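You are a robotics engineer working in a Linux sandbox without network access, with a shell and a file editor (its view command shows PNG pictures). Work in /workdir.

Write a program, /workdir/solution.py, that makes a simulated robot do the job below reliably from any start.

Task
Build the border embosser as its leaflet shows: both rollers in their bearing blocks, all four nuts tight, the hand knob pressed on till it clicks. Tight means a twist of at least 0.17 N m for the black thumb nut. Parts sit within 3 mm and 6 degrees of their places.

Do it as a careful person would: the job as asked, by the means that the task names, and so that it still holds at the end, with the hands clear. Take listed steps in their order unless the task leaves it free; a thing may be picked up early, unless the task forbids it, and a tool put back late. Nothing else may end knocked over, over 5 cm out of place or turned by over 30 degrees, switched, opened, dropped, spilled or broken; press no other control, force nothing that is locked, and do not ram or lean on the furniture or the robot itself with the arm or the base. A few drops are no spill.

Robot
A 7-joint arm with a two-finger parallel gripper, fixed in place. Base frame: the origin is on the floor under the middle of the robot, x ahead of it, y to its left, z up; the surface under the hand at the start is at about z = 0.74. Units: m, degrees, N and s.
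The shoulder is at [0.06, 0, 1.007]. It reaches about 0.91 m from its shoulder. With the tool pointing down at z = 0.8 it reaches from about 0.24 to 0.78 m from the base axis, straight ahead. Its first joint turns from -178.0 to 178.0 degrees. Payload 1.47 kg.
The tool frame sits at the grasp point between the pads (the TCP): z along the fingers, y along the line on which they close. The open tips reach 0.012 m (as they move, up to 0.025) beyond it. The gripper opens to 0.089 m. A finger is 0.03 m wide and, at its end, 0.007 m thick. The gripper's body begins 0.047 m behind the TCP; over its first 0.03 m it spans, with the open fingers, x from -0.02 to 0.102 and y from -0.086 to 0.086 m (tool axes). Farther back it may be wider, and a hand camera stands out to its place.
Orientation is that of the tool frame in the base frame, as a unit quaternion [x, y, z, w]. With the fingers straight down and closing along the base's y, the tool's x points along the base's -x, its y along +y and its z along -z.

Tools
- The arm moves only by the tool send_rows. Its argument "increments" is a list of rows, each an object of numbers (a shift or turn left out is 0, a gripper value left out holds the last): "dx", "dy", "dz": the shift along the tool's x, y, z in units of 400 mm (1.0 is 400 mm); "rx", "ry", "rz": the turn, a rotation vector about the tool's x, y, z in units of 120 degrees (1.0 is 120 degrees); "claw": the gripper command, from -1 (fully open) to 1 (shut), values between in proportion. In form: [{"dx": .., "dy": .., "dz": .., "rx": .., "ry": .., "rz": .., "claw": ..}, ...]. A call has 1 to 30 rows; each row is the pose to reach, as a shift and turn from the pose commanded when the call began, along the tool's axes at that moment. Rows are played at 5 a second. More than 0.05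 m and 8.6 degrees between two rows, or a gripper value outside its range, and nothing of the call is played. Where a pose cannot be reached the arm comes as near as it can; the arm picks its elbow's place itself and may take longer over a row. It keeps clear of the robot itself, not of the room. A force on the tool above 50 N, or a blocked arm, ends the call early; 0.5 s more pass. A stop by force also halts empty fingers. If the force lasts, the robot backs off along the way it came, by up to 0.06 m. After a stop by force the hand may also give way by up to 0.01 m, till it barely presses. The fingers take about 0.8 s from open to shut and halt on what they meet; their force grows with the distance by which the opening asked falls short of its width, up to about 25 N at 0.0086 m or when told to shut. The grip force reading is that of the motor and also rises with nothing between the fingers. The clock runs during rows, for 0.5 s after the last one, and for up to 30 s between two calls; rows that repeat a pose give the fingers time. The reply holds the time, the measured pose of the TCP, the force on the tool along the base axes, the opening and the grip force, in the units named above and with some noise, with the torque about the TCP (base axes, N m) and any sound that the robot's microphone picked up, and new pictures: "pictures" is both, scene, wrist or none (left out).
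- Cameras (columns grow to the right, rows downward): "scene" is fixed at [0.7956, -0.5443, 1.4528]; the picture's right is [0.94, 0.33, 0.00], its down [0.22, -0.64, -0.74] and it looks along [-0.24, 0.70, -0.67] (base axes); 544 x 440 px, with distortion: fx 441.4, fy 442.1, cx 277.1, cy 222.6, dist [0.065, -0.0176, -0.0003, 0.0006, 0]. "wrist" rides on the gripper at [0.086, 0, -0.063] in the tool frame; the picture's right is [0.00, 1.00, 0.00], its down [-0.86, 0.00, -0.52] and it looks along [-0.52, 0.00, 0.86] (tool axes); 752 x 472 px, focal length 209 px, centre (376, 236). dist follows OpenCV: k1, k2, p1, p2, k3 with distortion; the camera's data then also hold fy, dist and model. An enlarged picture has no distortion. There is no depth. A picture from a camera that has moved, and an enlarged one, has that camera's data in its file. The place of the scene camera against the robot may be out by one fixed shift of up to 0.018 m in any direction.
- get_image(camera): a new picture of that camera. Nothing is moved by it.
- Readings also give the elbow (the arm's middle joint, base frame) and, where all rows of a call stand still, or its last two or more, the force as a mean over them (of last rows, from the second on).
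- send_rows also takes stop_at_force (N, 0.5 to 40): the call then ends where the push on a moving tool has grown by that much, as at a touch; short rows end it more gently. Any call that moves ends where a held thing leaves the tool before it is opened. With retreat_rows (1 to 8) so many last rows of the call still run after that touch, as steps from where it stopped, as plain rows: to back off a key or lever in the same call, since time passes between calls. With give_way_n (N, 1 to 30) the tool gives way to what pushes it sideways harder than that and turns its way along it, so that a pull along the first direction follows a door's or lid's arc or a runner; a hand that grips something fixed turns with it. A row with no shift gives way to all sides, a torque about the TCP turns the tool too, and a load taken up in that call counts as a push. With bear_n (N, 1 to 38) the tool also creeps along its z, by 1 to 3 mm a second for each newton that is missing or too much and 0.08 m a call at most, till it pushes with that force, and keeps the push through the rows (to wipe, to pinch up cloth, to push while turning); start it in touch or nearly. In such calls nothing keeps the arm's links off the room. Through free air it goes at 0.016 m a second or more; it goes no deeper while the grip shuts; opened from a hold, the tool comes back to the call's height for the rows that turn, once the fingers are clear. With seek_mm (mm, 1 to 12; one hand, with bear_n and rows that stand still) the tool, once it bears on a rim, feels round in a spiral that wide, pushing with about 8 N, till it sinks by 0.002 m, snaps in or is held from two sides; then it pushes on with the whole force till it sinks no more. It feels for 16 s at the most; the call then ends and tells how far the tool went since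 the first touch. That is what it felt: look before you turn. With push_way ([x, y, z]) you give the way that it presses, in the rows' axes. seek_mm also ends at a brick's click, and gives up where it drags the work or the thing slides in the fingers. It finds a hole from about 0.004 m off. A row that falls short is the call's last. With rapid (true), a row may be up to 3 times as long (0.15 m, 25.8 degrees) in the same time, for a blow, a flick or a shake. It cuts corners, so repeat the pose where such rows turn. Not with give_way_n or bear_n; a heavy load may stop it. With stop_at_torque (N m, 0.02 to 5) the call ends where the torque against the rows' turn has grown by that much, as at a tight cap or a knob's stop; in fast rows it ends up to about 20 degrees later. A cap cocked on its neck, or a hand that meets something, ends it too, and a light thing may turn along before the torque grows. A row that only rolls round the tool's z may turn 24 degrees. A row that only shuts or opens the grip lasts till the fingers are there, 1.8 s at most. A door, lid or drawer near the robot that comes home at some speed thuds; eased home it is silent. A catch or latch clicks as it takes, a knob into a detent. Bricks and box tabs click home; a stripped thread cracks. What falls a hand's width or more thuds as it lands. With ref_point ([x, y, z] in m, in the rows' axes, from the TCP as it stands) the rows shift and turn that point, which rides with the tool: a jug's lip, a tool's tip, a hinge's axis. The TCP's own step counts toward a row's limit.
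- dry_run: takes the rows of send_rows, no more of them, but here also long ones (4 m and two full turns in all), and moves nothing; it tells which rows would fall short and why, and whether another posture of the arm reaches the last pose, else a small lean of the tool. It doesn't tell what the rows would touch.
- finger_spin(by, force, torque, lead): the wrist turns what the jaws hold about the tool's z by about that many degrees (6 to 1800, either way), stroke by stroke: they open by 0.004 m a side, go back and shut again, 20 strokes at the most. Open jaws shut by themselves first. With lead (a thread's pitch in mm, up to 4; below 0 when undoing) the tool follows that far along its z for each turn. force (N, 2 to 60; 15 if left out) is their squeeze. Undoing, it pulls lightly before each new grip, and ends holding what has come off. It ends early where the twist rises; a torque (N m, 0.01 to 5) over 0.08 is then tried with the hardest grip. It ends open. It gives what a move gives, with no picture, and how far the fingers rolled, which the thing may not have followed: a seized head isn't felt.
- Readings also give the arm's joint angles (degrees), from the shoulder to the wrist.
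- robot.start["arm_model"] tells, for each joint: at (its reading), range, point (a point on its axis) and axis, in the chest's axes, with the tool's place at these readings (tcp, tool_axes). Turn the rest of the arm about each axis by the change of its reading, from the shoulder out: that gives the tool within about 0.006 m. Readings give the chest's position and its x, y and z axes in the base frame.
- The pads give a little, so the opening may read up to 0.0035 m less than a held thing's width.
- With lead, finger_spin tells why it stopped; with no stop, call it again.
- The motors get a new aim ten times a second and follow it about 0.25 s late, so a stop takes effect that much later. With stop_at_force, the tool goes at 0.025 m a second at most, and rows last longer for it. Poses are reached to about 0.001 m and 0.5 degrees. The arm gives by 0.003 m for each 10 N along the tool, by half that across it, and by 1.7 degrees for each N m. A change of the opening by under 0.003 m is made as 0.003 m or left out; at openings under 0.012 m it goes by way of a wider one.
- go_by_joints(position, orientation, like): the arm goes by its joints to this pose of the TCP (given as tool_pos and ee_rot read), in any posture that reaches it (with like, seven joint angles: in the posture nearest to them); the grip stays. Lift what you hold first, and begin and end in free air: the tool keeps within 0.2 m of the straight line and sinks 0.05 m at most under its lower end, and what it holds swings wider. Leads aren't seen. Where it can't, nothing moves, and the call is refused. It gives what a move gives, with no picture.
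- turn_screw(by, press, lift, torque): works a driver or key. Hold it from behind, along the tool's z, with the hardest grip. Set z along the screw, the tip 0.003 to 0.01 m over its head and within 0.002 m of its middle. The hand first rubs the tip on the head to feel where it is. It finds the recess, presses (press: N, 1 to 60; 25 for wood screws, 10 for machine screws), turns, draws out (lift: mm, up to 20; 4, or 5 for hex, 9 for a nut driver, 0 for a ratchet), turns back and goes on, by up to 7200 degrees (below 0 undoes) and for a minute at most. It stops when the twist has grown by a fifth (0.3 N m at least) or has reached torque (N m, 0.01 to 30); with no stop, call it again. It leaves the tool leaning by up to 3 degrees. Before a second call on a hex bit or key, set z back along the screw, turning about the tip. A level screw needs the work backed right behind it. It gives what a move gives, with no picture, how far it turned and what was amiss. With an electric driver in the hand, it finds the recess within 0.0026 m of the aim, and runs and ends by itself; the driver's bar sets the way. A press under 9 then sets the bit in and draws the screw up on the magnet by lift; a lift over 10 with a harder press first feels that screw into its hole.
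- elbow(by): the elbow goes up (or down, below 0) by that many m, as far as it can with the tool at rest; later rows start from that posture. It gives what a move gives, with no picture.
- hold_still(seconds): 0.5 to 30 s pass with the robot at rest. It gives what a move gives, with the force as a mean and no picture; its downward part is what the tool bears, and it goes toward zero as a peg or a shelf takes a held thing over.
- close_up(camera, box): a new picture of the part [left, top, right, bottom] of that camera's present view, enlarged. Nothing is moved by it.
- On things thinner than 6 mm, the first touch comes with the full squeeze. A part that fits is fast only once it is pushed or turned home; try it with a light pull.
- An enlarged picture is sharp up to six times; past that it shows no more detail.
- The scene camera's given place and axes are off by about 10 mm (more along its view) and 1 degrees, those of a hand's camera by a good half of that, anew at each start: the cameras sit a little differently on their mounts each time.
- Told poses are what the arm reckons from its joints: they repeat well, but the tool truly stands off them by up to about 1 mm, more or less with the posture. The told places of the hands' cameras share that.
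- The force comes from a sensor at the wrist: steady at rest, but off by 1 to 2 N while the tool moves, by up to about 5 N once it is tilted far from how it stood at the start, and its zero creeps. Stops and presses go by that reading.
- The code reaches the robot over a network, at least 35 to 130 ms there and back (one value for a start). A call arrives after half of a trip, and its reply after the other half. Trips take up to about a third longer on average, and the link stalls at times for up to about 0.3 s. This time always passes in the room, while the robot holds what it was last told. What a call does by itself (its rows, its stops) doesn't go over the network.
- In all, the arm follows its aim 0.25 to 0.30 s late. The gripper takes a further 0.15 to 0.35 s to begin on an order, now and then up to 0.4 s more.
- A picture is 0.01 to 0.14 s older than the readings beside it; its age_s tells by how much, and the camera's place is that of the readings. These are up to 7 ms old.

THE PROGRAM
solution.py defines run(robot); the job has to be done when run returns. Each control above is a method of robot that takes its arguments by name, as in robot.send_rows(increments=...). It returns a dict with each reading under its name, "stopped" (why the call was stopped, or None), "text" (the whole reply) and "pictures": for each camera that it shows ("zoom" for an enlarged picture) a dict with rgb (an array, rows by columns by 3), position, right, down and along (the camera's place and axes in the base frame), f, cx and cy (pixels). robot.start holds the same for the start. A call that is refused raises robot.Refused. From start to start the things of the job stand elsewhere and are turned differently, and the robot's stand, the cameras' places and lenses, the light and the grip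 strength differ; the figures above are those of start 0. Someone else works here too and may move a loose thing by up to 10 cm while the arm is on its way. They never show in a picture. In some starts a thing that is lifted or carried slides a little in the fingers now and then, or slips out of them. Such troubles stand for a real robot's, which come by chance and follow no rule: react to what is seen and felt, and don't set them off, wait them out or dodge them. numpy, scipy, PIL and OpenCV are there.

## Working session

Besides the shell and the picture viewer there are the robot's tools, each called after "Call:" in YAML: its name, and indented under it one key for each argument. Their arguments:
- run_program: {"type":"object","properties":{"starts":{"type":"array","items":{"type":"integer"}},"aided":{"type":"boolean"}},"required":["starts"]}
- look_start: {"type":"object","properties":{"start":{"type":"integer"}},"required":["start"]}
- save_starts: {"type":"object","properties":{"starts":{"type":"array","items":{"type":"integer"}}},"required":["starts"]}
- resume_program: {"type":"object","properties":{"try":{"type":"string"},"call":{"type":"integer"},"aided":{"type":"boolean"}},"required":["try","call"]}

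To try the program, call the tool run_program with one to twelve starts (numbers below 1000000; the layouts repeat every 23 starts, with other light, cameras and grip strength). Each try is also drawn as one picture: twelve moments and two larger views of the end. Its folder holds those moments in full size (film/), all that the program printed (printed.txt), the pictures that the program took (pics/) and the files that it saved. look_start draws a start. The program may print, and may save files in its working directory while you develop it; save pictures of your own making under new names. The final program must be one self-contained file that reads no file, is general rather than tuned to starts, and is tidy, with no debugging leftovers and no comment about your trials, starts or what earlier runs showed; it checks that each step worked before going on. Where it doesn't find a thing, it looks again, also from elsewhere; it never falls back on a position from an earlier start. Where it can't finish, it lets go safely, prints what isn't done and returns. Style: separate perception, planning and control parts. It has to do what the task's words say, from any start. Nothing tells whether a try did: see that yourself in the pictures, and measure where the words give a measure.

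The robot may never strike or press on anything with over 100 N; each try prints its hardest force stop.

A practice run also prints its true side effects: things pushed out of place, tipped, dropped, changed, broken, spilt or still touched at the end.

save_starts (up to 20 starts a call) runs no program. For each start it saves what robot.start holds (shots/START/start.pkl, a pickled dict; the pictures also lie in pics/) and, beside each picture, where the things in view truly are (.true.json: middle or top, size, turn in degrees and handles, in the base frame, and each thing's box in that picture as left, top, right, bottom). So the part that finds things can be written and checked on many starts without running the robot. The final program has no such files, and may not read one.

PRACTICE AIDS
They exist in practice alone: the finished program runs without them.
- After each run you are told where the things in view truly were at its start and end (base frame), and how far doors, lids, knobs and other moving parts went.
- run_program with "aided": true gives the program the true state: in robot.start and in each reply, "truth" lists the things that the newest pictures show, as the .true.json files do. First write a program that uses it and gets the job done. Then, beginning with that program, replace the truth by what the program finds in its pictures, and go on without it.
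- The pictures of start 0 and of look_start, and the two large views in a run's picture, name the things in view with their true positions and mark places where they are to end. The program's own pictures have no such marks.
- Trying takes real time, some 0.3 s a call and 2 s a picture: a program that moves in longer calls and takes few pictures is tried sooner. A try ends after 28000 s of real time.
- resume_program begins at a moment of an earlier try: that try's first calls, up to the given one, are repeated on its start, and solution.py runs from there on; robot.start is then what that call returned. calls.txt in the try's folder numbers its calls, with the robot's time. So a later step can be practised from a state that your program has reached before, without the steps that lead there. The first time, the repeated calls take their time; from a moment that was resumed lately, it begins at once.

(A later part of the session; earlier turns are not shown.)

```bash
cd /workdir && for r in 21 18; do echo == $r; sed -n '/STEP 7/,/STEP 9/p' runs/017_start$r/trace.txt | sed 's/  */ /g' | cut -c1-200 | grep -v " base \[" | head -42; done
```

```text
== 21
 180 317 STEP 7 blue bearing block
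 180 317 take [-166. -85. -6.] cost 10 lean 0/0 roll -44/-2 [ 0. 0. 29.]
 182 325 look_again ('0.90', '[0.1 0.3 0.1] [-0. -0. -0.1]')
 186 332 held w 15.8 [0.1 0.2 0. ]
 189 336 in hand [-0.9 0.2 -0.1] [ 0.1 -0.2 0.1] [-1. 0.2 -0.1] 0.90
 196 345 stop: stopped in row 3: the force on the tool changed by as much as was asked; the commanded pose now lies on the ro | heard None F [-0.1 -0.1 0.2] w 0.0158
 197 346 SEEK from [-59.8 -0.2 91.6]
 198 365 SEEK to [-60.2 -0.9 64.6] 1, 0.1141, 1.2519] joints allow a turn about the tool's z of: [210.0, -210.0] the tool went since the first touch: [-0.002, -0.001, -0.0003] chest position: [-0.0002
 198 365 inserted [0.2 0.9 9.6] [-0.9 1.2 1.3] [ 0.6 -1.32 6.93] [ 41.9 24.4 1.9 104.2 -2.3 50.4 -0.9]
 203 370 seat ('0.83', '[-0.5 0.5 0.7] [0.3 0.7 0. ]')
 203 370 STEP 8 blue bearing block
 203 370 take [-231. 206. -11.] cost 150 lean 70/70 roll 39/-105 [-5. 0. 20.]
 205 376 look_again ('0.96', '[1.1 0.1 0.7] [-0. 0. 0.2]')
 208 382 look_again ('0.96', '[-0.2 -0. -0.2] [-0. -0. -0.]')
 210 385 stop: stopped in row 4: the force on the tool changed by as much as was asked; the commanded pose now lies on the ro | heard None F [ 0. -1.1 0.5] w 0.0842
 212 388 !! take Setback the fingers met something beside the blue bearing block
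 212 388 STEP 8 blue bearing block
 212 388 !! nudge blue bearing block
 212 388 !! carry_out Setback the blue bearing block could not be taken as it lay
 212 388 STEP 8 blue bearing block
 217 398 stock: turned blue bearing block 0.78 -> 0.87 2
 217 398 stock: turned blue bearing block 0.68 -> 0.87 2
 217 398 stock: turned blue bearing block 0.78 -> 0.87 2
 217 398 stock [('blue ', 0.87, [-232.0, 207.0, -12.0], 0)]
 217 398 !! nudge blue bearing block
 217 398 !! carry_out Setback the blue bearing block could not be taken as it lay
 217 398 STEP 8 blue bearing block
 221 409 stock: turned blue bearing block 0.77 -> 0.87 2
 221 409 stock: turned blue bearing block 0.70 -> 0.86 2
 221 409 stock: turned blue bearing block 0.70 -> 0.86 2
 221 409 stock: turned blue bearing block 0.77 -> 0.87 2
 221 409 stock [('blue ', 0.87, [-232.0, 206.0, -11.0], 0)]
 221 409 !! nudge blue bearing block
 221 409 !! carry_out Setback the blue bearing block could not be taken as it lay
 221 409 STEP 8 blue bearing block
 225 420 stock: turned blue bearing block 0.76 -> 0.85 2
 225 420 stock: turned blue bearing block 0.76 -> 0.86 2
 225 420 stock: turned blue bearing block 0.69 -> 0.85 2
 225 420 stock [('blue ', 0.86, [-232.0, 207.0, -11.0], 0)]
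 225 420 !! nudge blue bearing block
 225 420 !! carry_out Setback the blue bearing block could not be taken as it lay
 225 420 STEP 8 blue bearing block
== 18
 173 292 STEP 7 blue bearing block
 173 292 take [-101. -113. -6.] cost 12 lean 0/0 roll -85/3 [ 0. 0. 29.]
 176 301 look_again ('0.90', '[-0.7 -0. 0.2] [-0. -0. -0.1]')
 180 308 held w 16.0 [-0.4 0.3 -0.2]
 183 312 in hand [0.1 0. 0.7] [-0.2 -0.4 0. ] [-0. 0.1 0.7] 0.88
 190 321 stop: stopped in row 3: the force on the tool changed by as much as was asked; the commanded pose now lies on the ro | heard None F [-0.6 -0.1 -0.3] w 0.016
 191 322 SEEK from [-59.6 0.1 91.4]
 192 341 SEEK to [-60.2 -3.3 64.2] 51, 0.155, 1.2229] joints allow a turn about the tool's z of: [200.0, -200.0] the tool went since the first touch: [-0.0031, -0.0017, -0.0002] chest position: [-0.00
 192 341 inserted [0.2 3.3 9.2] [-0.2 0.8 0.4] [-0.18 -0.7 6.41] [49.3 33.4 -1.3 89.7 0.2 56.1 2.9]
 197 346 seat ('0.87', '[ 0.4 -0.1 -0.4] [ 0.2 -0.2 -0.7]')
 197 346 STEP 8 blue bearing block
 197 346 take [ 70. 102. -12.] cost 97 lean 10/10 roll 76/-1 [26. -4. 8.]
 199 366 look_again ('0.84', '[-0.1 -0.1 0.3] [-0.2 0. 0. ]')
 203 374 held w 16.0 [-0.3 0.1 -0.7]
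 203 374 lay_down [-157. -71. -6.]
 207 385 take [-165. -73. -6.] cost 100 lean 70/20 roll 90/80 [13. 0. 12.]
 209 391 look_again ('0.87', '[ 0.4 0.5 -0.8] [-0.6 0. -0. ]')
 211 396 stop: stopped in row 8: the force on the tool changed by as much as was asked; the commanded pose now lies on the ro | heard None F [-0.1 -0.5 0. ] w 0.0887
 213 399 !! take Setback the fingers met something beside the blue bearing block
 213 399 STEP 8 blue bearing block
 213 399 take [-164. -72. -6.] cost 142 lean 20/70 roll -90/-100 [-12. 0. 14.]
 216 409 look_again ('0.89', '[-0.3 -0.2 0.1] [0.3 0. 0. ]')
 216 409 !! take Setback no good hold on the blue bearing block
 216 409 STEP 8 blue bearing block
 216 409 take [-164. -73. -6.] cost 30 lean 0/0 roll -0/10 [21. 0. 8.]
 218 432 look_again ('0.81', '[0.5 0.8 0.7] [-0.1 -0. 0. ]')
 222 440 held w 16.0 [-0.2 0.2 -0.5]
 222 440 lay_down [-262. -85. -7.]
 226 448 take [-270. -87. -7.] cost 104 lean 60/30 roll 100/80 [16. 0. 14.]
 228 455 look_again ('0.86', '[ 0.6 -0.4 -0.8] [-0.5 -0. -0. ]')
 232 464 held w 77.9 [-0.6 -0.7 -1. ]
 235 470 in hand [-2.1 0.5 -0.1] [0.9 4.4 0.3] [-1.1 0.2 0.7] 0.97
 242 482 stop: stopped in row 4: the force on the tool changed by as much as was asked; the commanded pose now lies on the ro | heard None F [-0.4 0.3 -0.4] w 0.0779
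 243 483 SEEK from [60. 0.6 84.4]
 244 488 stop: stopped in row 5: it sank and bears again, or is held from two sides; the commanded pose is now the measured o | heard None F [-1.15 0.19 3.58] w 0.0779
 244 488 SEEK to [59.9 -0.1 55. ] ce the first touch: [-0.0006, -0.0005, -0.0177] chest position: [0.0, -0.0, 1.0072] chest axes: [[1.0, 0.0, 0.0], [0.0, 1.0, 0.0], [0.0, 0.0, 1.0]] stopped in row 5: 
 245 490 inserted [-0.1 -0.2 0. ] [ 0.2 -0.6 -0.6] [-0.35 0.5 0.77] [ 32.7 50.1 -13.4 69.6 41.6 80.4 52.7]
 250 495 seat ('0.90', '[-0.6 0. -0.3] [ 0.2 0.1 -0.2]')
 250 495 STEP 9 spacer
```

```bash
cd /workdir; wc -l src/*.py; ls runs | tail -30; cat src/00_head.py src/10_geometry.py src/20_parts.py
```

```text
    14 src/00_head.py
   258 src/10_geometry.py
   232 src/20_parts.py
   156 src/30_edges.py
   145 src/32_search.py
    80 src/34_calibration.py
   123 src/36_finder.py
   114 src/40_bench.py
   111 src/50_kinematics.py
    66 src/55_planning.py
   170 src/57_grasping.py
    95 src/70_arm.py
    83 src/72_pilot.py
   179 src/74_scout.py
   192 src/76_fitter.py
   136 src/90_job.py
  2154 total
011_start9
012_start5
013_start5
014_start0
014_start1
014_start2
014_start3
014_start4
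014_start6
015_start0
015_start1
015_start10
015_start11
015_start2
015_start7
015_start8
015_start9
016_start0
017_start10
017_start11
017_start12
017_start13
017_start14
017_start15
017_start16
017_start17
017_start18
017_start19
017_start20
017_start21
"""Builds the border embosser shown in its leaflet."""
import functools
import itertools
from dataclasses import dataclass, field

import cv2
import numpy as np
from scipy.optimize import least_squares
from scipy.sparse.csgraph import connected_components
from scipy.spatial import KDTree
from scipy.spatial.transform import Rotation

MM = 1e-3
TABLE_ABOUT = 0.74
# ======================================================================================
# Geometry: poses are 4 x 4 matrices, lengths are metres, angles are degrees
# ======================================================================================
X, Y, Z = np.eye(3)


def unit(v):
    return v / (np.linalg.norm(v, axis=-1, keepdims=True) + 1e-12)


def pose(rotation=np.eye(3), position=(0, 0, 0)):
    T = np.eye(4)
    T[:3, :3], T[:3, 3] = rotation, position
    return T


def shift(*vector):
    return pose(position=np.ravel(vector))


def shift_mm(x, y, z):
    return shift(x * MM, y * MM, z * MM)


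def turn(axis, degrees, about=None):
    T = pose(Rotation.from_rotvec(unit(np.asarray(axis, float)) * degrees, degrees=True).as_matrix())
    return T if about is None else shift(about) @ T @ shift(-about)


def twist(step):
    """The pose for a small step: a shift, then a rotation vector in radians."""
    return pose(Rotation.from_rotvec(step[3:]).as_matrix(), step[:3])


def untwist(T):
    return np.r_[T[:3, 3], Rotation.from_matrix(T[:3, :3]).as_rotvec()]


def inv(T):
    return pose(T[:3, :3].T, -T[:3, :3].T @ T[:3, 3])


def carry(T, points):
    return np.asarray(points) @ T[:3, :3].T + T[:3, 3]


def angle_between(a, b):
    return np.degrees(np.arccos(np.clip(unit(a) @ unit(b), -1, 1)))


def heading(v):
    return np.degrees(np.arctan2(v[..., 1], v[..., 0]))


def wrap(degrees):
    return (degrees + 180) % 360 - 180


def swing(a, b, about=None):
    """The smallest rotation that brings direction a onto direction b."""
    axis = np.cross(a, b)
    if np.linalg.norm(axis) < 1e-9:
        axis = np.cross(a, X if abs(unit(a)[0]) < 0.9 else Y)
    return turn(axis, angle_between(a, b), about)


def gap(A, B):
    """Distance and angle between two poses."""
    step = untwist(inv(A) @ B)
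    return np.linalg.norm(step[:3]), np.degrees(np.linalg.norm(step[3:]))


def mean_rotation(poses):
    return Rotation.from_matrix([T[:3, :3] for T in poses]).mean().as_matrix()


def line_samples(a, b, spacing):
    count = max(2, int(np.linalg.norm(b - a) / spacing + 0.37))
    points = a + np.outer((np.arange(count) + 0.5) / count, b - a)
    return points, np.tile(unit(b - a), (count, 1))


def lattice(low, high, spacing):
    """Evenly spread points that fill the range from low to high, its ends included."""
    axes = [np.linspace(a, b, int(np.ceil((b - a) / spacing)) + 1) for a, b in zip(low, high)]
    return np.stack(np.meshgrid(*axes, indexing='ij'), -1).reshape(-1, len(axes))


class Box:
    """A box along the axes of its part, given by its extents in millimetres."""

    def __init__(self, x, y, z, painted=True):
        self.low, self.high = np.sort(np.array([x, y, z], float) * MM, axis=1).T
        self.painted = painted

    def distance(self, points):
        out = np.maximum(self.low - points, points - self.high)
        return np.linalg.norm(np.maximum(out, 0), axis=-1) + np.minimum(out.max(-1), 0)

    def span(self, origin, rays, grow=0.0):
        """Where the rays from origin enter and leave the solid; they miss it where enter > leave."""
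        rays = np.where(np.abs(rays) < 1e-12, 1e-12, rays)
        a, b = (self.low - grow - origin) / rays, (self.high + grow - origin) / rays
        return np.minimum(a, b).max(-1), np.maximum(a, b).min(-1)

    def corners(self):
        return np.array(list(itertools.product(*zip(self.low, self.high))))

    def skin(self, spacing):
        points = lattice(self.low, self.high, spacing)
        return points[self.distance(points) > -1e-6]

    def edges(self, spacing):
        c = self.corners()
        return [line_samples(c[i], c[i + bit], spacing) for bit in (1, 2, 4) for i in range(8) if not i & bit]

    def outline(self, eye, spacing):
        return []


class Rod:
    """A cylinder along one axis of its part (0, 1 or 2), given in millimetres."""

    def __init__(self, axis, ends, diameter, at=(0, 0), painted=True):
        self.axis, self.across = axis, [k for k in range(3) if k != axis]
        self.ends, self.radius, self.at = np.sort(ends) * MM, diameter * MM / 2, np.array(at) * MM
        self.painted = painted
        self.low, self.high = self.point(self.ends[0], -self.radius), self.point(self.ends[1], self.radius)

    def point(self, along, offset):
        offset = self.at + offset
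        points = np.empty(offset.shape[:-1] + (3,))
        points[..., self.axis], points[..., self.across] = along, offset
        return points

    def distance(self, points):
        along = points[..., self.axis]
        a = np.maximum(self.ends[0] - along, along - self.ends[1])
        r = np.linalg.norm(points[..., self.across] - self.at, axis=-1) - self.radius
        return np.hypot(np.maximum(a, 0), np.maximum(r, 0)) + np.minimum(np.maximum(a, r), 0)

    def span(self, origin, rays, grow=0.0):
        o, d = origin[self.across] - self.at, rays[..., self.across]
        dd, od = (d * d).sum(-1) + 1e-18, d @ o
        disc = od ** 2 - dd * (o @ o - (self.radius + grow) ** 2)
        root = np.sqrt(np.maximum(disc, 0))
        along = np.where(np.abs(rays[..., self.axis]) < 1e-12, 1e-12, rays[..., self.axis])
        a, b = (self.ends[0] - grow - origin[self.axis]) / along, (self.ends[1] + grow - origin[self.axis]) / along
        enter = np.maximum((-od - root) / dd, np.minimum(a, b))
        leave = np.minimum((-od + root) / dd, np.maximum(a, b))
        return enter, np.where(disc > 0, leave, -np.inf)

    def corners(self):
        return np.vstack([self.rim(end, self.radius / 4)[0] for end in self.ends])

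    def skin(self, spacing):
        ring = self.rim(0, spacing)[0][:, self.across] - self.at
        side = [self.point(along, ring) for along in lattice(self.ends[:1], self.ends[1:], spacing)[:, 0]]
        return np.vstack(side + [self.point(end, ring[::2] * 0.55) for end in self.ends])

    def rim(self, along, spacing):
        count = max(20, int(2 * np.pi * self.radius / spacing + 0.37))
        a = (np.arange(count) + 0.5) * 2 * np.pi / count
        tangents = np.zeros((count, 3))
        tangents[:, self.across] = np.c_[-np.sin(a), np.cos(a)]
        return self.point(along, self.radius * np.c_[np.cos(a), np.sin(a)]), tangents

    def edges(self, spacing):
        return [self.rim(end, spacing) for end in self.ends]

    def side_line(self, offset, spacing):
        return line_samples(self.point(self.ends[0], offset), self.point(self.ends[1], offset), spacing)

    def outline(self, eye, spacing):
        """The two lines along which the round side turns away from the eye."""
        to_eye = eye[self.across] - self.at
        cos = self.radius / np.linalg.norm(to_eye)
        if cos >= 1:
            return []
        u = unit(to_eye)
        sideways = np.sqrt(1 - cos ** 2) * np.array([-u[1], u[0]])
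        return [self.side_line(self.radius * (cos * u + s * sideways), spacing) for s in (-1, 1)]


class Shape:
    """A union of solids less its bores, with the edges that a camera can find on it (to within rough mm)."""

    def __init__(self, solids, bores=(), extra_edges=(), spacing=2.0, rough=0.12):
        self.solids, self.bores, self.spacing, self.rough = list(solids), list(bores), spacing * MM, rough * MM
        self.corners = np.vstack([s.corners() for s in self.solids])
        self.low, self.high = self.corners.min(0), self.corners.max(0)
        self.centre, self.radius = (self.low + self.high) / 2, np.linalg.norm(self.high - self.low) / 2
        curves = [c for s in self.solids for c in s.edges(self.spacing)]
        curves += [c for b in self.bores for c in b.edges(self.spacing / 2)] + list(extra_edges)
        points, tangents = (np.vstack(c) for c in zip(*curves))
        keep = self.is_crease(points, tangents)
        self.edge_points, self.edge_tangents = points[keep], tangents[keep]

    def skin(self):
        """Points all over the surface, close enough that no finger fits between them."""
        points = np.vstack([s.skin(5 * MM) for s in self.solids])
        return points[self.distance(points) > -0.3 * MM]

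    def distance(self, points):
        """Signed distance to the solids, with the bores counted as filled."""
        return np.min([s.distance(points) for s in self.solids], axis=0)

    def contains(self, points):
        inside = self.distance(points) < 0
        for bore in self.bores:
            inside &= bore.distance(points) > 0
        return inside

    def is_crease(self, points, tangents):
        """Which points lie on a ridge, or in a corner that is more than the step standing for a chamfer."""
        u = unit(np.cross(tangents, [0.31, 0.53, 0.79]))
        v = np.cross(tangents, u)
        ring = np.array([np.cos(a) * u + np.sin(a) * v for a in np.arange(16) * np.pi / 8])
        near, far = (self.contains(points + radius * MM * ring).sum(0) for radius in (0.2, 2.2))
        return (near > 1) & (near < 7) | (near > 9) & (near < 15) & (far > 8)

    def first_hit(self, eye, rays, grow=0.0):
        """How far along each ray the shape is met (inf: never), and whether it is painted there."""
        holes = [b.span(eye, rays, 0.05 * MM - grow) for b in self.bores]
        hits = []
        for solid in self.solids:
            enter, leave = solid.span(eye, rays, grow)
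            for hole_enter, hole_leave in holes:
                enter = np.where((hole_enter <= enter) & (enter < hole_leave), hole_leave, enter)
            hits.append(np.where((enter < leave) & (leave > 0), enter, np.inf))
        return np.min(hits, axis=0), np.array([s.painted for s in self.solids])[np.argmin(hits, axis=0)]

    def hides(self, eye, points, grow):
        return self.first_hit(eye, points - eye, grow)[0] < 1

    def contour(self, eye):
        """Points and directions of all edges that show from the eye (in the shape's frame)."""
        lines = [c for s in self.solids for c in s.outline(eye, self.spacing)]
        points = np.vstack([self.edge_points] + [p for p, _ in lines])
        tangents = np.vstack([self.edge_tangents] + [t for _, t in lines])
        shows = ~self.hides(eye, points, -0.12 * MM)
        return points[shows], tangents[shows]


class Group:
    """Bodies (shape, pose) that move as one and can be fitted like a single shape."""

    def __init__(self, bodies, rough):
        self.bodies, self.centre, self.rough = bodies, bodies[0][0].centre, rough * MM

    def contour(self, eye):
        contours = [(*shape.contour(carry(inv(T), eye)), T) for shape, T in self.bodies]
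        points = np.vstack([carry(T, p) for p, _, T in contours])
        tangents = np.vstack([t @ T[:3, :3].T for _, t, T in contours])
        hidden = [shape.hides(carry(inv(T), eye), carry(inv(T), points), -0.12 * MM) for shape, T in self.bodies]
        shows = ~np.any(hidden, axis=0)
        return points[shows], tangents[shows]
# ======================================================================================
# The kit, in millimetres. The base's frame has its origin on the plate, amid the four
# posts, with x along the rollers towards the knob, y towards the back and z up.
# ======================================================================================
SIDES = (-1, 1)
POST_X, POST_Y, POST_TOP = 60.0, 28.0, 104.0
PIN_X, PIN_Y, PILLAR_TOP, PIN_TOP = 40.0, -43.0, 35.0, 44.8
POSTS = [(-POST_X, -POST_Y), (POST_X, POST_Y), (-POST_X, POST_Y), (POST_X, -POST_Y)]
PLATE_THICKNESS, MAT_THICKNESS, REST_HEIGHT = 14.0, 6.0, 8.0
BLOCK_WIDTH, BLACK_HEIGHT, WHITE_HEIGHT, BLUE_HEIGHT, SPACER_HEIGHT = 16.0, 24.0, 31.0, 16.0, 14.0
BRIDGE_FOOT, BRIDGE_HEIGHT, NUT_HEIGHT = 7.0, 16.0, 15.0
WHITE_LEVEL, BLUE_LEVEL, SPACER_LEVEL, BRIDGE_LEVEL, NUT_LEVEL = np.cumsum(
    [BLACK_HEIGHT, WHITE_HEIGHT, BLUE_HEIGHT, SPACER_HEIGHT, BRIDGE_FOOT])
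AXLE_PLAY, END_PLAY, SHORT_SHAFT, LONG_SHAFT, KNOB_BORE, KNOB_LENGTH = 0.5, 4.4, 68.8, 85.8, 16.0, 21.0
THREAD_PITCH, THREAD_TRAVEL = 1.0, 5.8
SEAT_TOLERANCE = 2.5 * MM


@dataclass(frozen=True, eq=False)
class Hold:
    """Where the pads can pinch a part: across which axis, how wide it is there, and around which point."""
    across: np.ndarray
    width: float
    point: np.ndarray
    cost: float = 0.0


def holds(across, width, points, cost=0.0):
    """Holds at the points, of which the first is the best balanced."""
    points = np.array(points, float)
    return [Hold(across, width * MM, p * MM, cost + 0.4 * np.linalg.norm(p - points[0])) for p in points]


@dataclass(eq=False)
class Kind:
    """A kind of part. rests are the directions in its frame that can point up, the usual ones first."""
    name: str
    paint: str
    shape: Shape
    holds: list
    rests: list
    half_turns: list = field(default_factory=list)   # axes of the half turns that leave it looking the same
    axis: np.ndarray = None                          # it is round about this axis
    usual_rests: int = 1
    look_alikes: list = field(default_factory=list)  # turns that change how it lies but hardly its outline

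    def flips(self):
        return [np.eye(4)] + [turn(axis, 180, self.shape.centre) for axis in self.half_turns]

    def equivalents(self, step):
        """All turns that leave the part looking the same; those about a round part's axis step degrees apart."""
        spins = [np.eye(4)] if self.axis is None else [turn(self.axis, a) for a in np.arange(0, 360, step)]
        return [flip @ spin for flip in self.flips() for spin in spins]

    def nearest(self, T, like):
        """The pose that puts the part where T does and is turned most nearly as like is."""
        options = [T @ flip for flip in self.flips()]
        if self.axis is not None:
            options = [pose((swing(like[:3, :3] @ self.axis, P[:3, :3] @ self.axis) @ like)[:3, :3], P[:3, 3])
                       for P in options]
        return min(options, key=lambda P: gap(P, like)[1])

    def apart(self, A, B):
        """By how much (distance of the middles, angle) two poses of the part differ."""
        A = self.nearest(A, B)
        return np.linalg.norm(self.middle(A) - self.middle(B)), gap(A, B)[1]

    def middle(self, T):
        return carry(T, self.shape.centre)

    def bottom(self, T):
        return carry(T, self.shape.corners)[:, 2].min()

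    def levelled(self, T):
        """The pose set straight on the nearest rest, unless that would move the part by more than a fit can err."""
        options = ((T @ E, up) for E in self.equivalents(2) for up in self.rests)
        P, up = max(options, key=lambda option: option[0][2, :3] @ option[1])
        level = swing(P[:3, :3] @ up, Z, self.middle(P)) @ P
        moved = np.abs(carry(level, self.shape.corners) - carry(P, self.shape.corners))[:, 2].max()
        return level if moved < 1.5 * MM else P

    def resting(self, up, yaw, place):
        """The pose with that direction up, the middle over the place and the underside at its height."""
        T = turn(Z, yaw) @ swing(up, Z) @ shift(-self.shape.centre)
        return shift(place[0], place[1], place[2] - self.bottom(T)) @ T

    def restings(self, up, place, step=30):
        """The different poses of that kind, about step degrees apart."""
        first = self.resting(up, 0, place)
        period = next(yaw for yaw in (step, 180, 360) if self.apart(first, self.resting(up, yaw, place))[1] < 1)
        return [self.resting(up, yaw, place) for yaw in np.arange(0, period, step)]


def base_kind():
    solids = [Box((-83.9, 83.9), (-82, 45), (-PLATE_THICKNESS - 0.3, 0))]
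    for at in POSTS:
        solids += [Rod(2, (0, POST_TOP - 1.2), 5.85, at, False),
                   Rod(2, (POST_TOP - 3, POST_TOP + 0.1), 3.95, at, False)]
    for at in [(s * PIN_X, PIN_Y) for s in SIDES]:
        solids += [Rod(2, (0, PILLAR_TOP - 0.3), 13.7, at), Rod(2, (0, PIN_TOP - 1.3), 5.7, at, False),
                   Rod(2, (0, PIN_TOP), 3.95, at, False)]
    return Kind('base', 'teal', Shape(solids, spacing=3), [], [Z])


def block_kind(name, paint, height, notch_heights):
    ends = (0.2, height - 0.2)
    notches = [Rod(0, (-7.87, 7.87), 10.7, (0, np.clip(z, *ends))) for z in notch_heights]
    lips = [n.side_line(np.array([s * n.radius, 0]), 2 * MM) for n in notches for s in SIDES]
    holes = [Rod(2, ends, 7.25, (0, s * POST_Y)) for s in SIDES]
    shape = Shape([Box((-7.87, 7.87), (-38.85, 38.85), ends)], holes + notches, lips)
    pinches = holds(X, BLOCK_WIDTH, [(0, y, height - 4) for y in (0, -14, 14, -28, 28)])
    pinches += holds(Y, 78, [(0, 0, height / 2), (0, 0, height - 6), (0, 0, 6)], cost=30)
    pinches += holds(Z, height, [(4, y, height / 2) for y in (0, -20, 20)], cost=30)
    if len(notch_heights) == 2:
        return Kind(name, paint, shape, pinches, [Z, X], [Z, X, Y])
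    rolls = (90, 180, 270) if height == BLOCK_WIDTH else (180,)
    return Kind(name, paint, shape, pinches, [Z, X, -Z], [Z], look_alikes=[turn(Y, a, shape.centre) for a in rolls])


def roller_kind(name, paint, body, far_end):
    shaft = [Rod(0, (1.1 - SHORT_SHAFT, far_end - 1.1), 9.87, painted=False),
             Rod(0, (-SHORT_SHAFT, far_end), 7.1, painted=False)]
    pinches = holds(Y, 30, [(x, 0, 0) for x in (0, -14, 14)])
    if far_end == SHORT_SHAFT:
        return Kind(name, paint, Shape(body + shaft), pinches, [Z], [Z], X)
    return Kind(name, paint, Shape(body + shaft), pinches, [Z], axis=X, look_alikes=[turn(Z, 180)])


def feed_plate_kind():
    ribs = [Box((s * 26.2, s * 29.7), (-24.65, 24.65), (1, 13.6)) for s in SIDES]
    shape = Shape([Box((-48.85, 48.85), (-24.65, 24.65), (0.2, 3.8))] + ribs,
                  [Rod(2, (0.2, 3.8), 7.4, (s * PIN_X, 0)) for s in SIDES])
    pinches = holds(X, 60, [(0, y, 11) for y in (0, -20.5, 20.5)])
    return Kind('feed plate', 'silver', shape, pinches, [Z], [Z])


def bridge_kind():
    feet = [Box((s * 51, s * 68.85), (-38.85, 38.85), (0.3, BRIDGE_FOOT - 0.1)) for s in SIDES]
    shape = Shape([Box((-51.5, 51.5), (-12, 12), (1.5, BRIDGE_HEIGHT - 1.3))] + feet,
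                  [Rod(2, (0.3, BRIDGE_FOOT - 0.1), 7.45, at) for at in POSTS])
    pinches = holds(Y, 24, [(x, 0, 11.5) for x in (0, -12, 12, -24, 24)])
    return Kind('bridge', 'white', shape, pinches, [Z, -Z], [Z], look_alikes=[turn(X, 180, shape.centre)])


def spacer_kind():
    ends = (0.1, SPACER_HEIGHT - 0.05)
    shape = Shape([Rod(2, ends, 15.6)], [Rod(2, ends, 6.95)], spacing=1)
    return Kind('spacer', 'red', shape, holds(Y, 16, [(0, 0, 11), (0, 0, 7)]), [Z, X], [X], Z)


def nut_kind():
    shape = Shape([Rod(2, (6.05, NUT_HEIGHT - 1.2), 24.6), Rod(2, (7, NUT_HEIGHT), 22.65), Rod(2, (0, 7), 14)],
                  [Rod(2, (0, NUT_HEIGHT), 6.5)], spacing=1, rough=0.25)
    on_rim_and_collar = unit(np.array([-6.05, 0, 5.3]))
    return Kind('thumb nut', 'black', shape, holds(Y, 25, [(0, 0, 11.5), (0, 0, 8.5)]), [Z, on_rim_and_collar, X, -Z],
                axis=Z, usual_rests=2, look_alikes=[turn(X, 180, 10 * MM * Z)])


def knob_kind():
    shape = Shape([Rod(0, (0.7, KNOB_LENGTH - 0.7), 45.6), Rod(0, (0, KNOB_LENGTH), 43.7)],
                  [Rod(0, (0, KNOB_BORE), 10.6)], spacing=1.5, rough=0.35)
    return Kind('hand knob', 'purple', shape, holds(Y, 46, [(KNOB_LENGTH / 2, 0, 0)]), [Z, X, -X], axis=X,
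                look_alikes=[turn(Z, 180, shape.centre)])


BASE = base_kind()
BLACK_BLOCK = block_kind('black bearing block', 'black', BLACK_HEIGHT, [BLACK_HEIGHT])
WHITE_BLOCK = block_kind('white bearing block', 'white', WHITE_HEIGHT, [0, WHITE_HEIGHT])
BLUE_BLOCK = block_kind('blue bearing block', 'blue', BLUE_HEIGHT, [0])
RUBBER_ROLLER = roller_kind('rubber roller', 'black', [Rod(0, (-49, 49), 29.85)], SHORT_SHAFT)
GOLD_ROLLER = roller_kind('gold roller', 'gold', [Rod(0, (-48.9, 48.9), 30), Rod(0, (-49.7, 49.7), 27.8)], LONG_SHAFT)
FEED_PLATE, BRIDGE, SPACER, NUT, KNOB = feed_plate_kind(), bridge_kind(), spacer_kind(), nut_kind(), knob_kind()


@dataclass(frozen=True, eq=False)
class Step:
    """A part of the leaflet's list, with its seat in the base's frame and the way it moves to get there."""
    kind: Kind
    seat: np.ndarray
    entry: float            # how far before the seat it meets what guides it
    fall: float = 0.0       # how far it may slide home by itself, where the hand has no room to follow
    way: np.ndarray = field(default_factory=lambda: -Z)

    @property
    def lead_in(self):
        """The shift from the seat to where the part hangs before its guides, clear above the posts."""
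        before = -(self.entry + 3 * MM) * self.way
        return np.r_[before[:2], (POST_TOP + 8) * MM - self.kind.bottom(self.seat)]

    def short_of_seat(self, T):
        """How far a part at T, in the base's frame, still has to go."""
        return (self.kind.middle(self.seat) - self.kind.middle(T)) @ self.way


def leaflet_steps():
    def onto_posts(kind, places, level, fall):
        return [Step(kind, shift_mm(x, y, level), (POST_TOP - level) * MM, fall * MM) for x, y in places]

    def into_notches(kind, level):
        return [Step(kind, shift_mm(0, 0, level - AXLE_PLAY), 12 * MM)]

    ends = [(s * POST_X, 0) for s in SIDES]
    return (onto_posts(BLACK_BLOCK, ends, 0, 30) + into_notches(RUBBER_ROLLER, WHITE_LEVEL)
            + [Step(FEED_PLATE, shift_mm(0, PIN_Y, PILLAR_TOP), (PIN_TOP - PILLAR_TOP) * MM)]
            + onto_posts(WHITE_BLOCK, ends, WHITE_LEVEL, 20) + into_notches(GOLD_ROLLER, BLUE_LEVEL)
            + onto_posts(BLUE_BLOCK, ends, BLUE_LEVEL, 20) + onto_posts(SPACER, POSTS, SPACER_LEVEL, 15)
            + onto_posts(BRIDGE, [(0, 0)], BRIDGE_LEVEL, 5) + onto_posts(NUT, POSTS, NUT_LEVEL, 6)
            + [Step(KNOB, shift_mm(LONG_SHAFT - KNOB_BORE, 0, BLUE_LEVEL - AXLE_PLAY), KNOB_BORE * MM, way=-X)])


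STEPS = leaflet_steps()
NUT_STEPS = [step for step in STEPS if step.kind is NUT]
FULL_OPENING = 0.0889


def fingertip_reach(opening):
    """How far the fingertips stand beyond the TCP; they swing on 55 mm links."""
    return np.sqrt((55 * MM) ** 2 - (opening / 2 - 9 * MM) ** 2) - 30 * MM


def finger_solids(opening):
    """The fingers and their links, in the tool frame."""
    half, tip = opening / 2 / MM, fingertip_reach(opening) / MM
    return [solid for s in SIDES for solid in (
        Box((-15, 15), (s * half, s * (half + 7.5)), (tip - 40, tip)),
        Box((-9, 9), (s * (half + 4), s * (half + 13)), (tip - 40, tip - 8)),
        Box((-15, 15), (s * (half + 3), s * (half + 19)), (tip - 54, tip - 36)),
        Box((-9, 9), (s * 12, s * (half + 36)), (-95, tip - 50)))]


PALM_SOLIDS = [Box((-20, 20), (-40, 40), (-77, -47)), Box((-40, 40), (-54, 54), (-260, -77))]
CAMERA_SOLIDS = [Box((20, 104), (-17, 17), (-110, -47)), Box((20, 70), (-17, 17), (-170, -110))]
```

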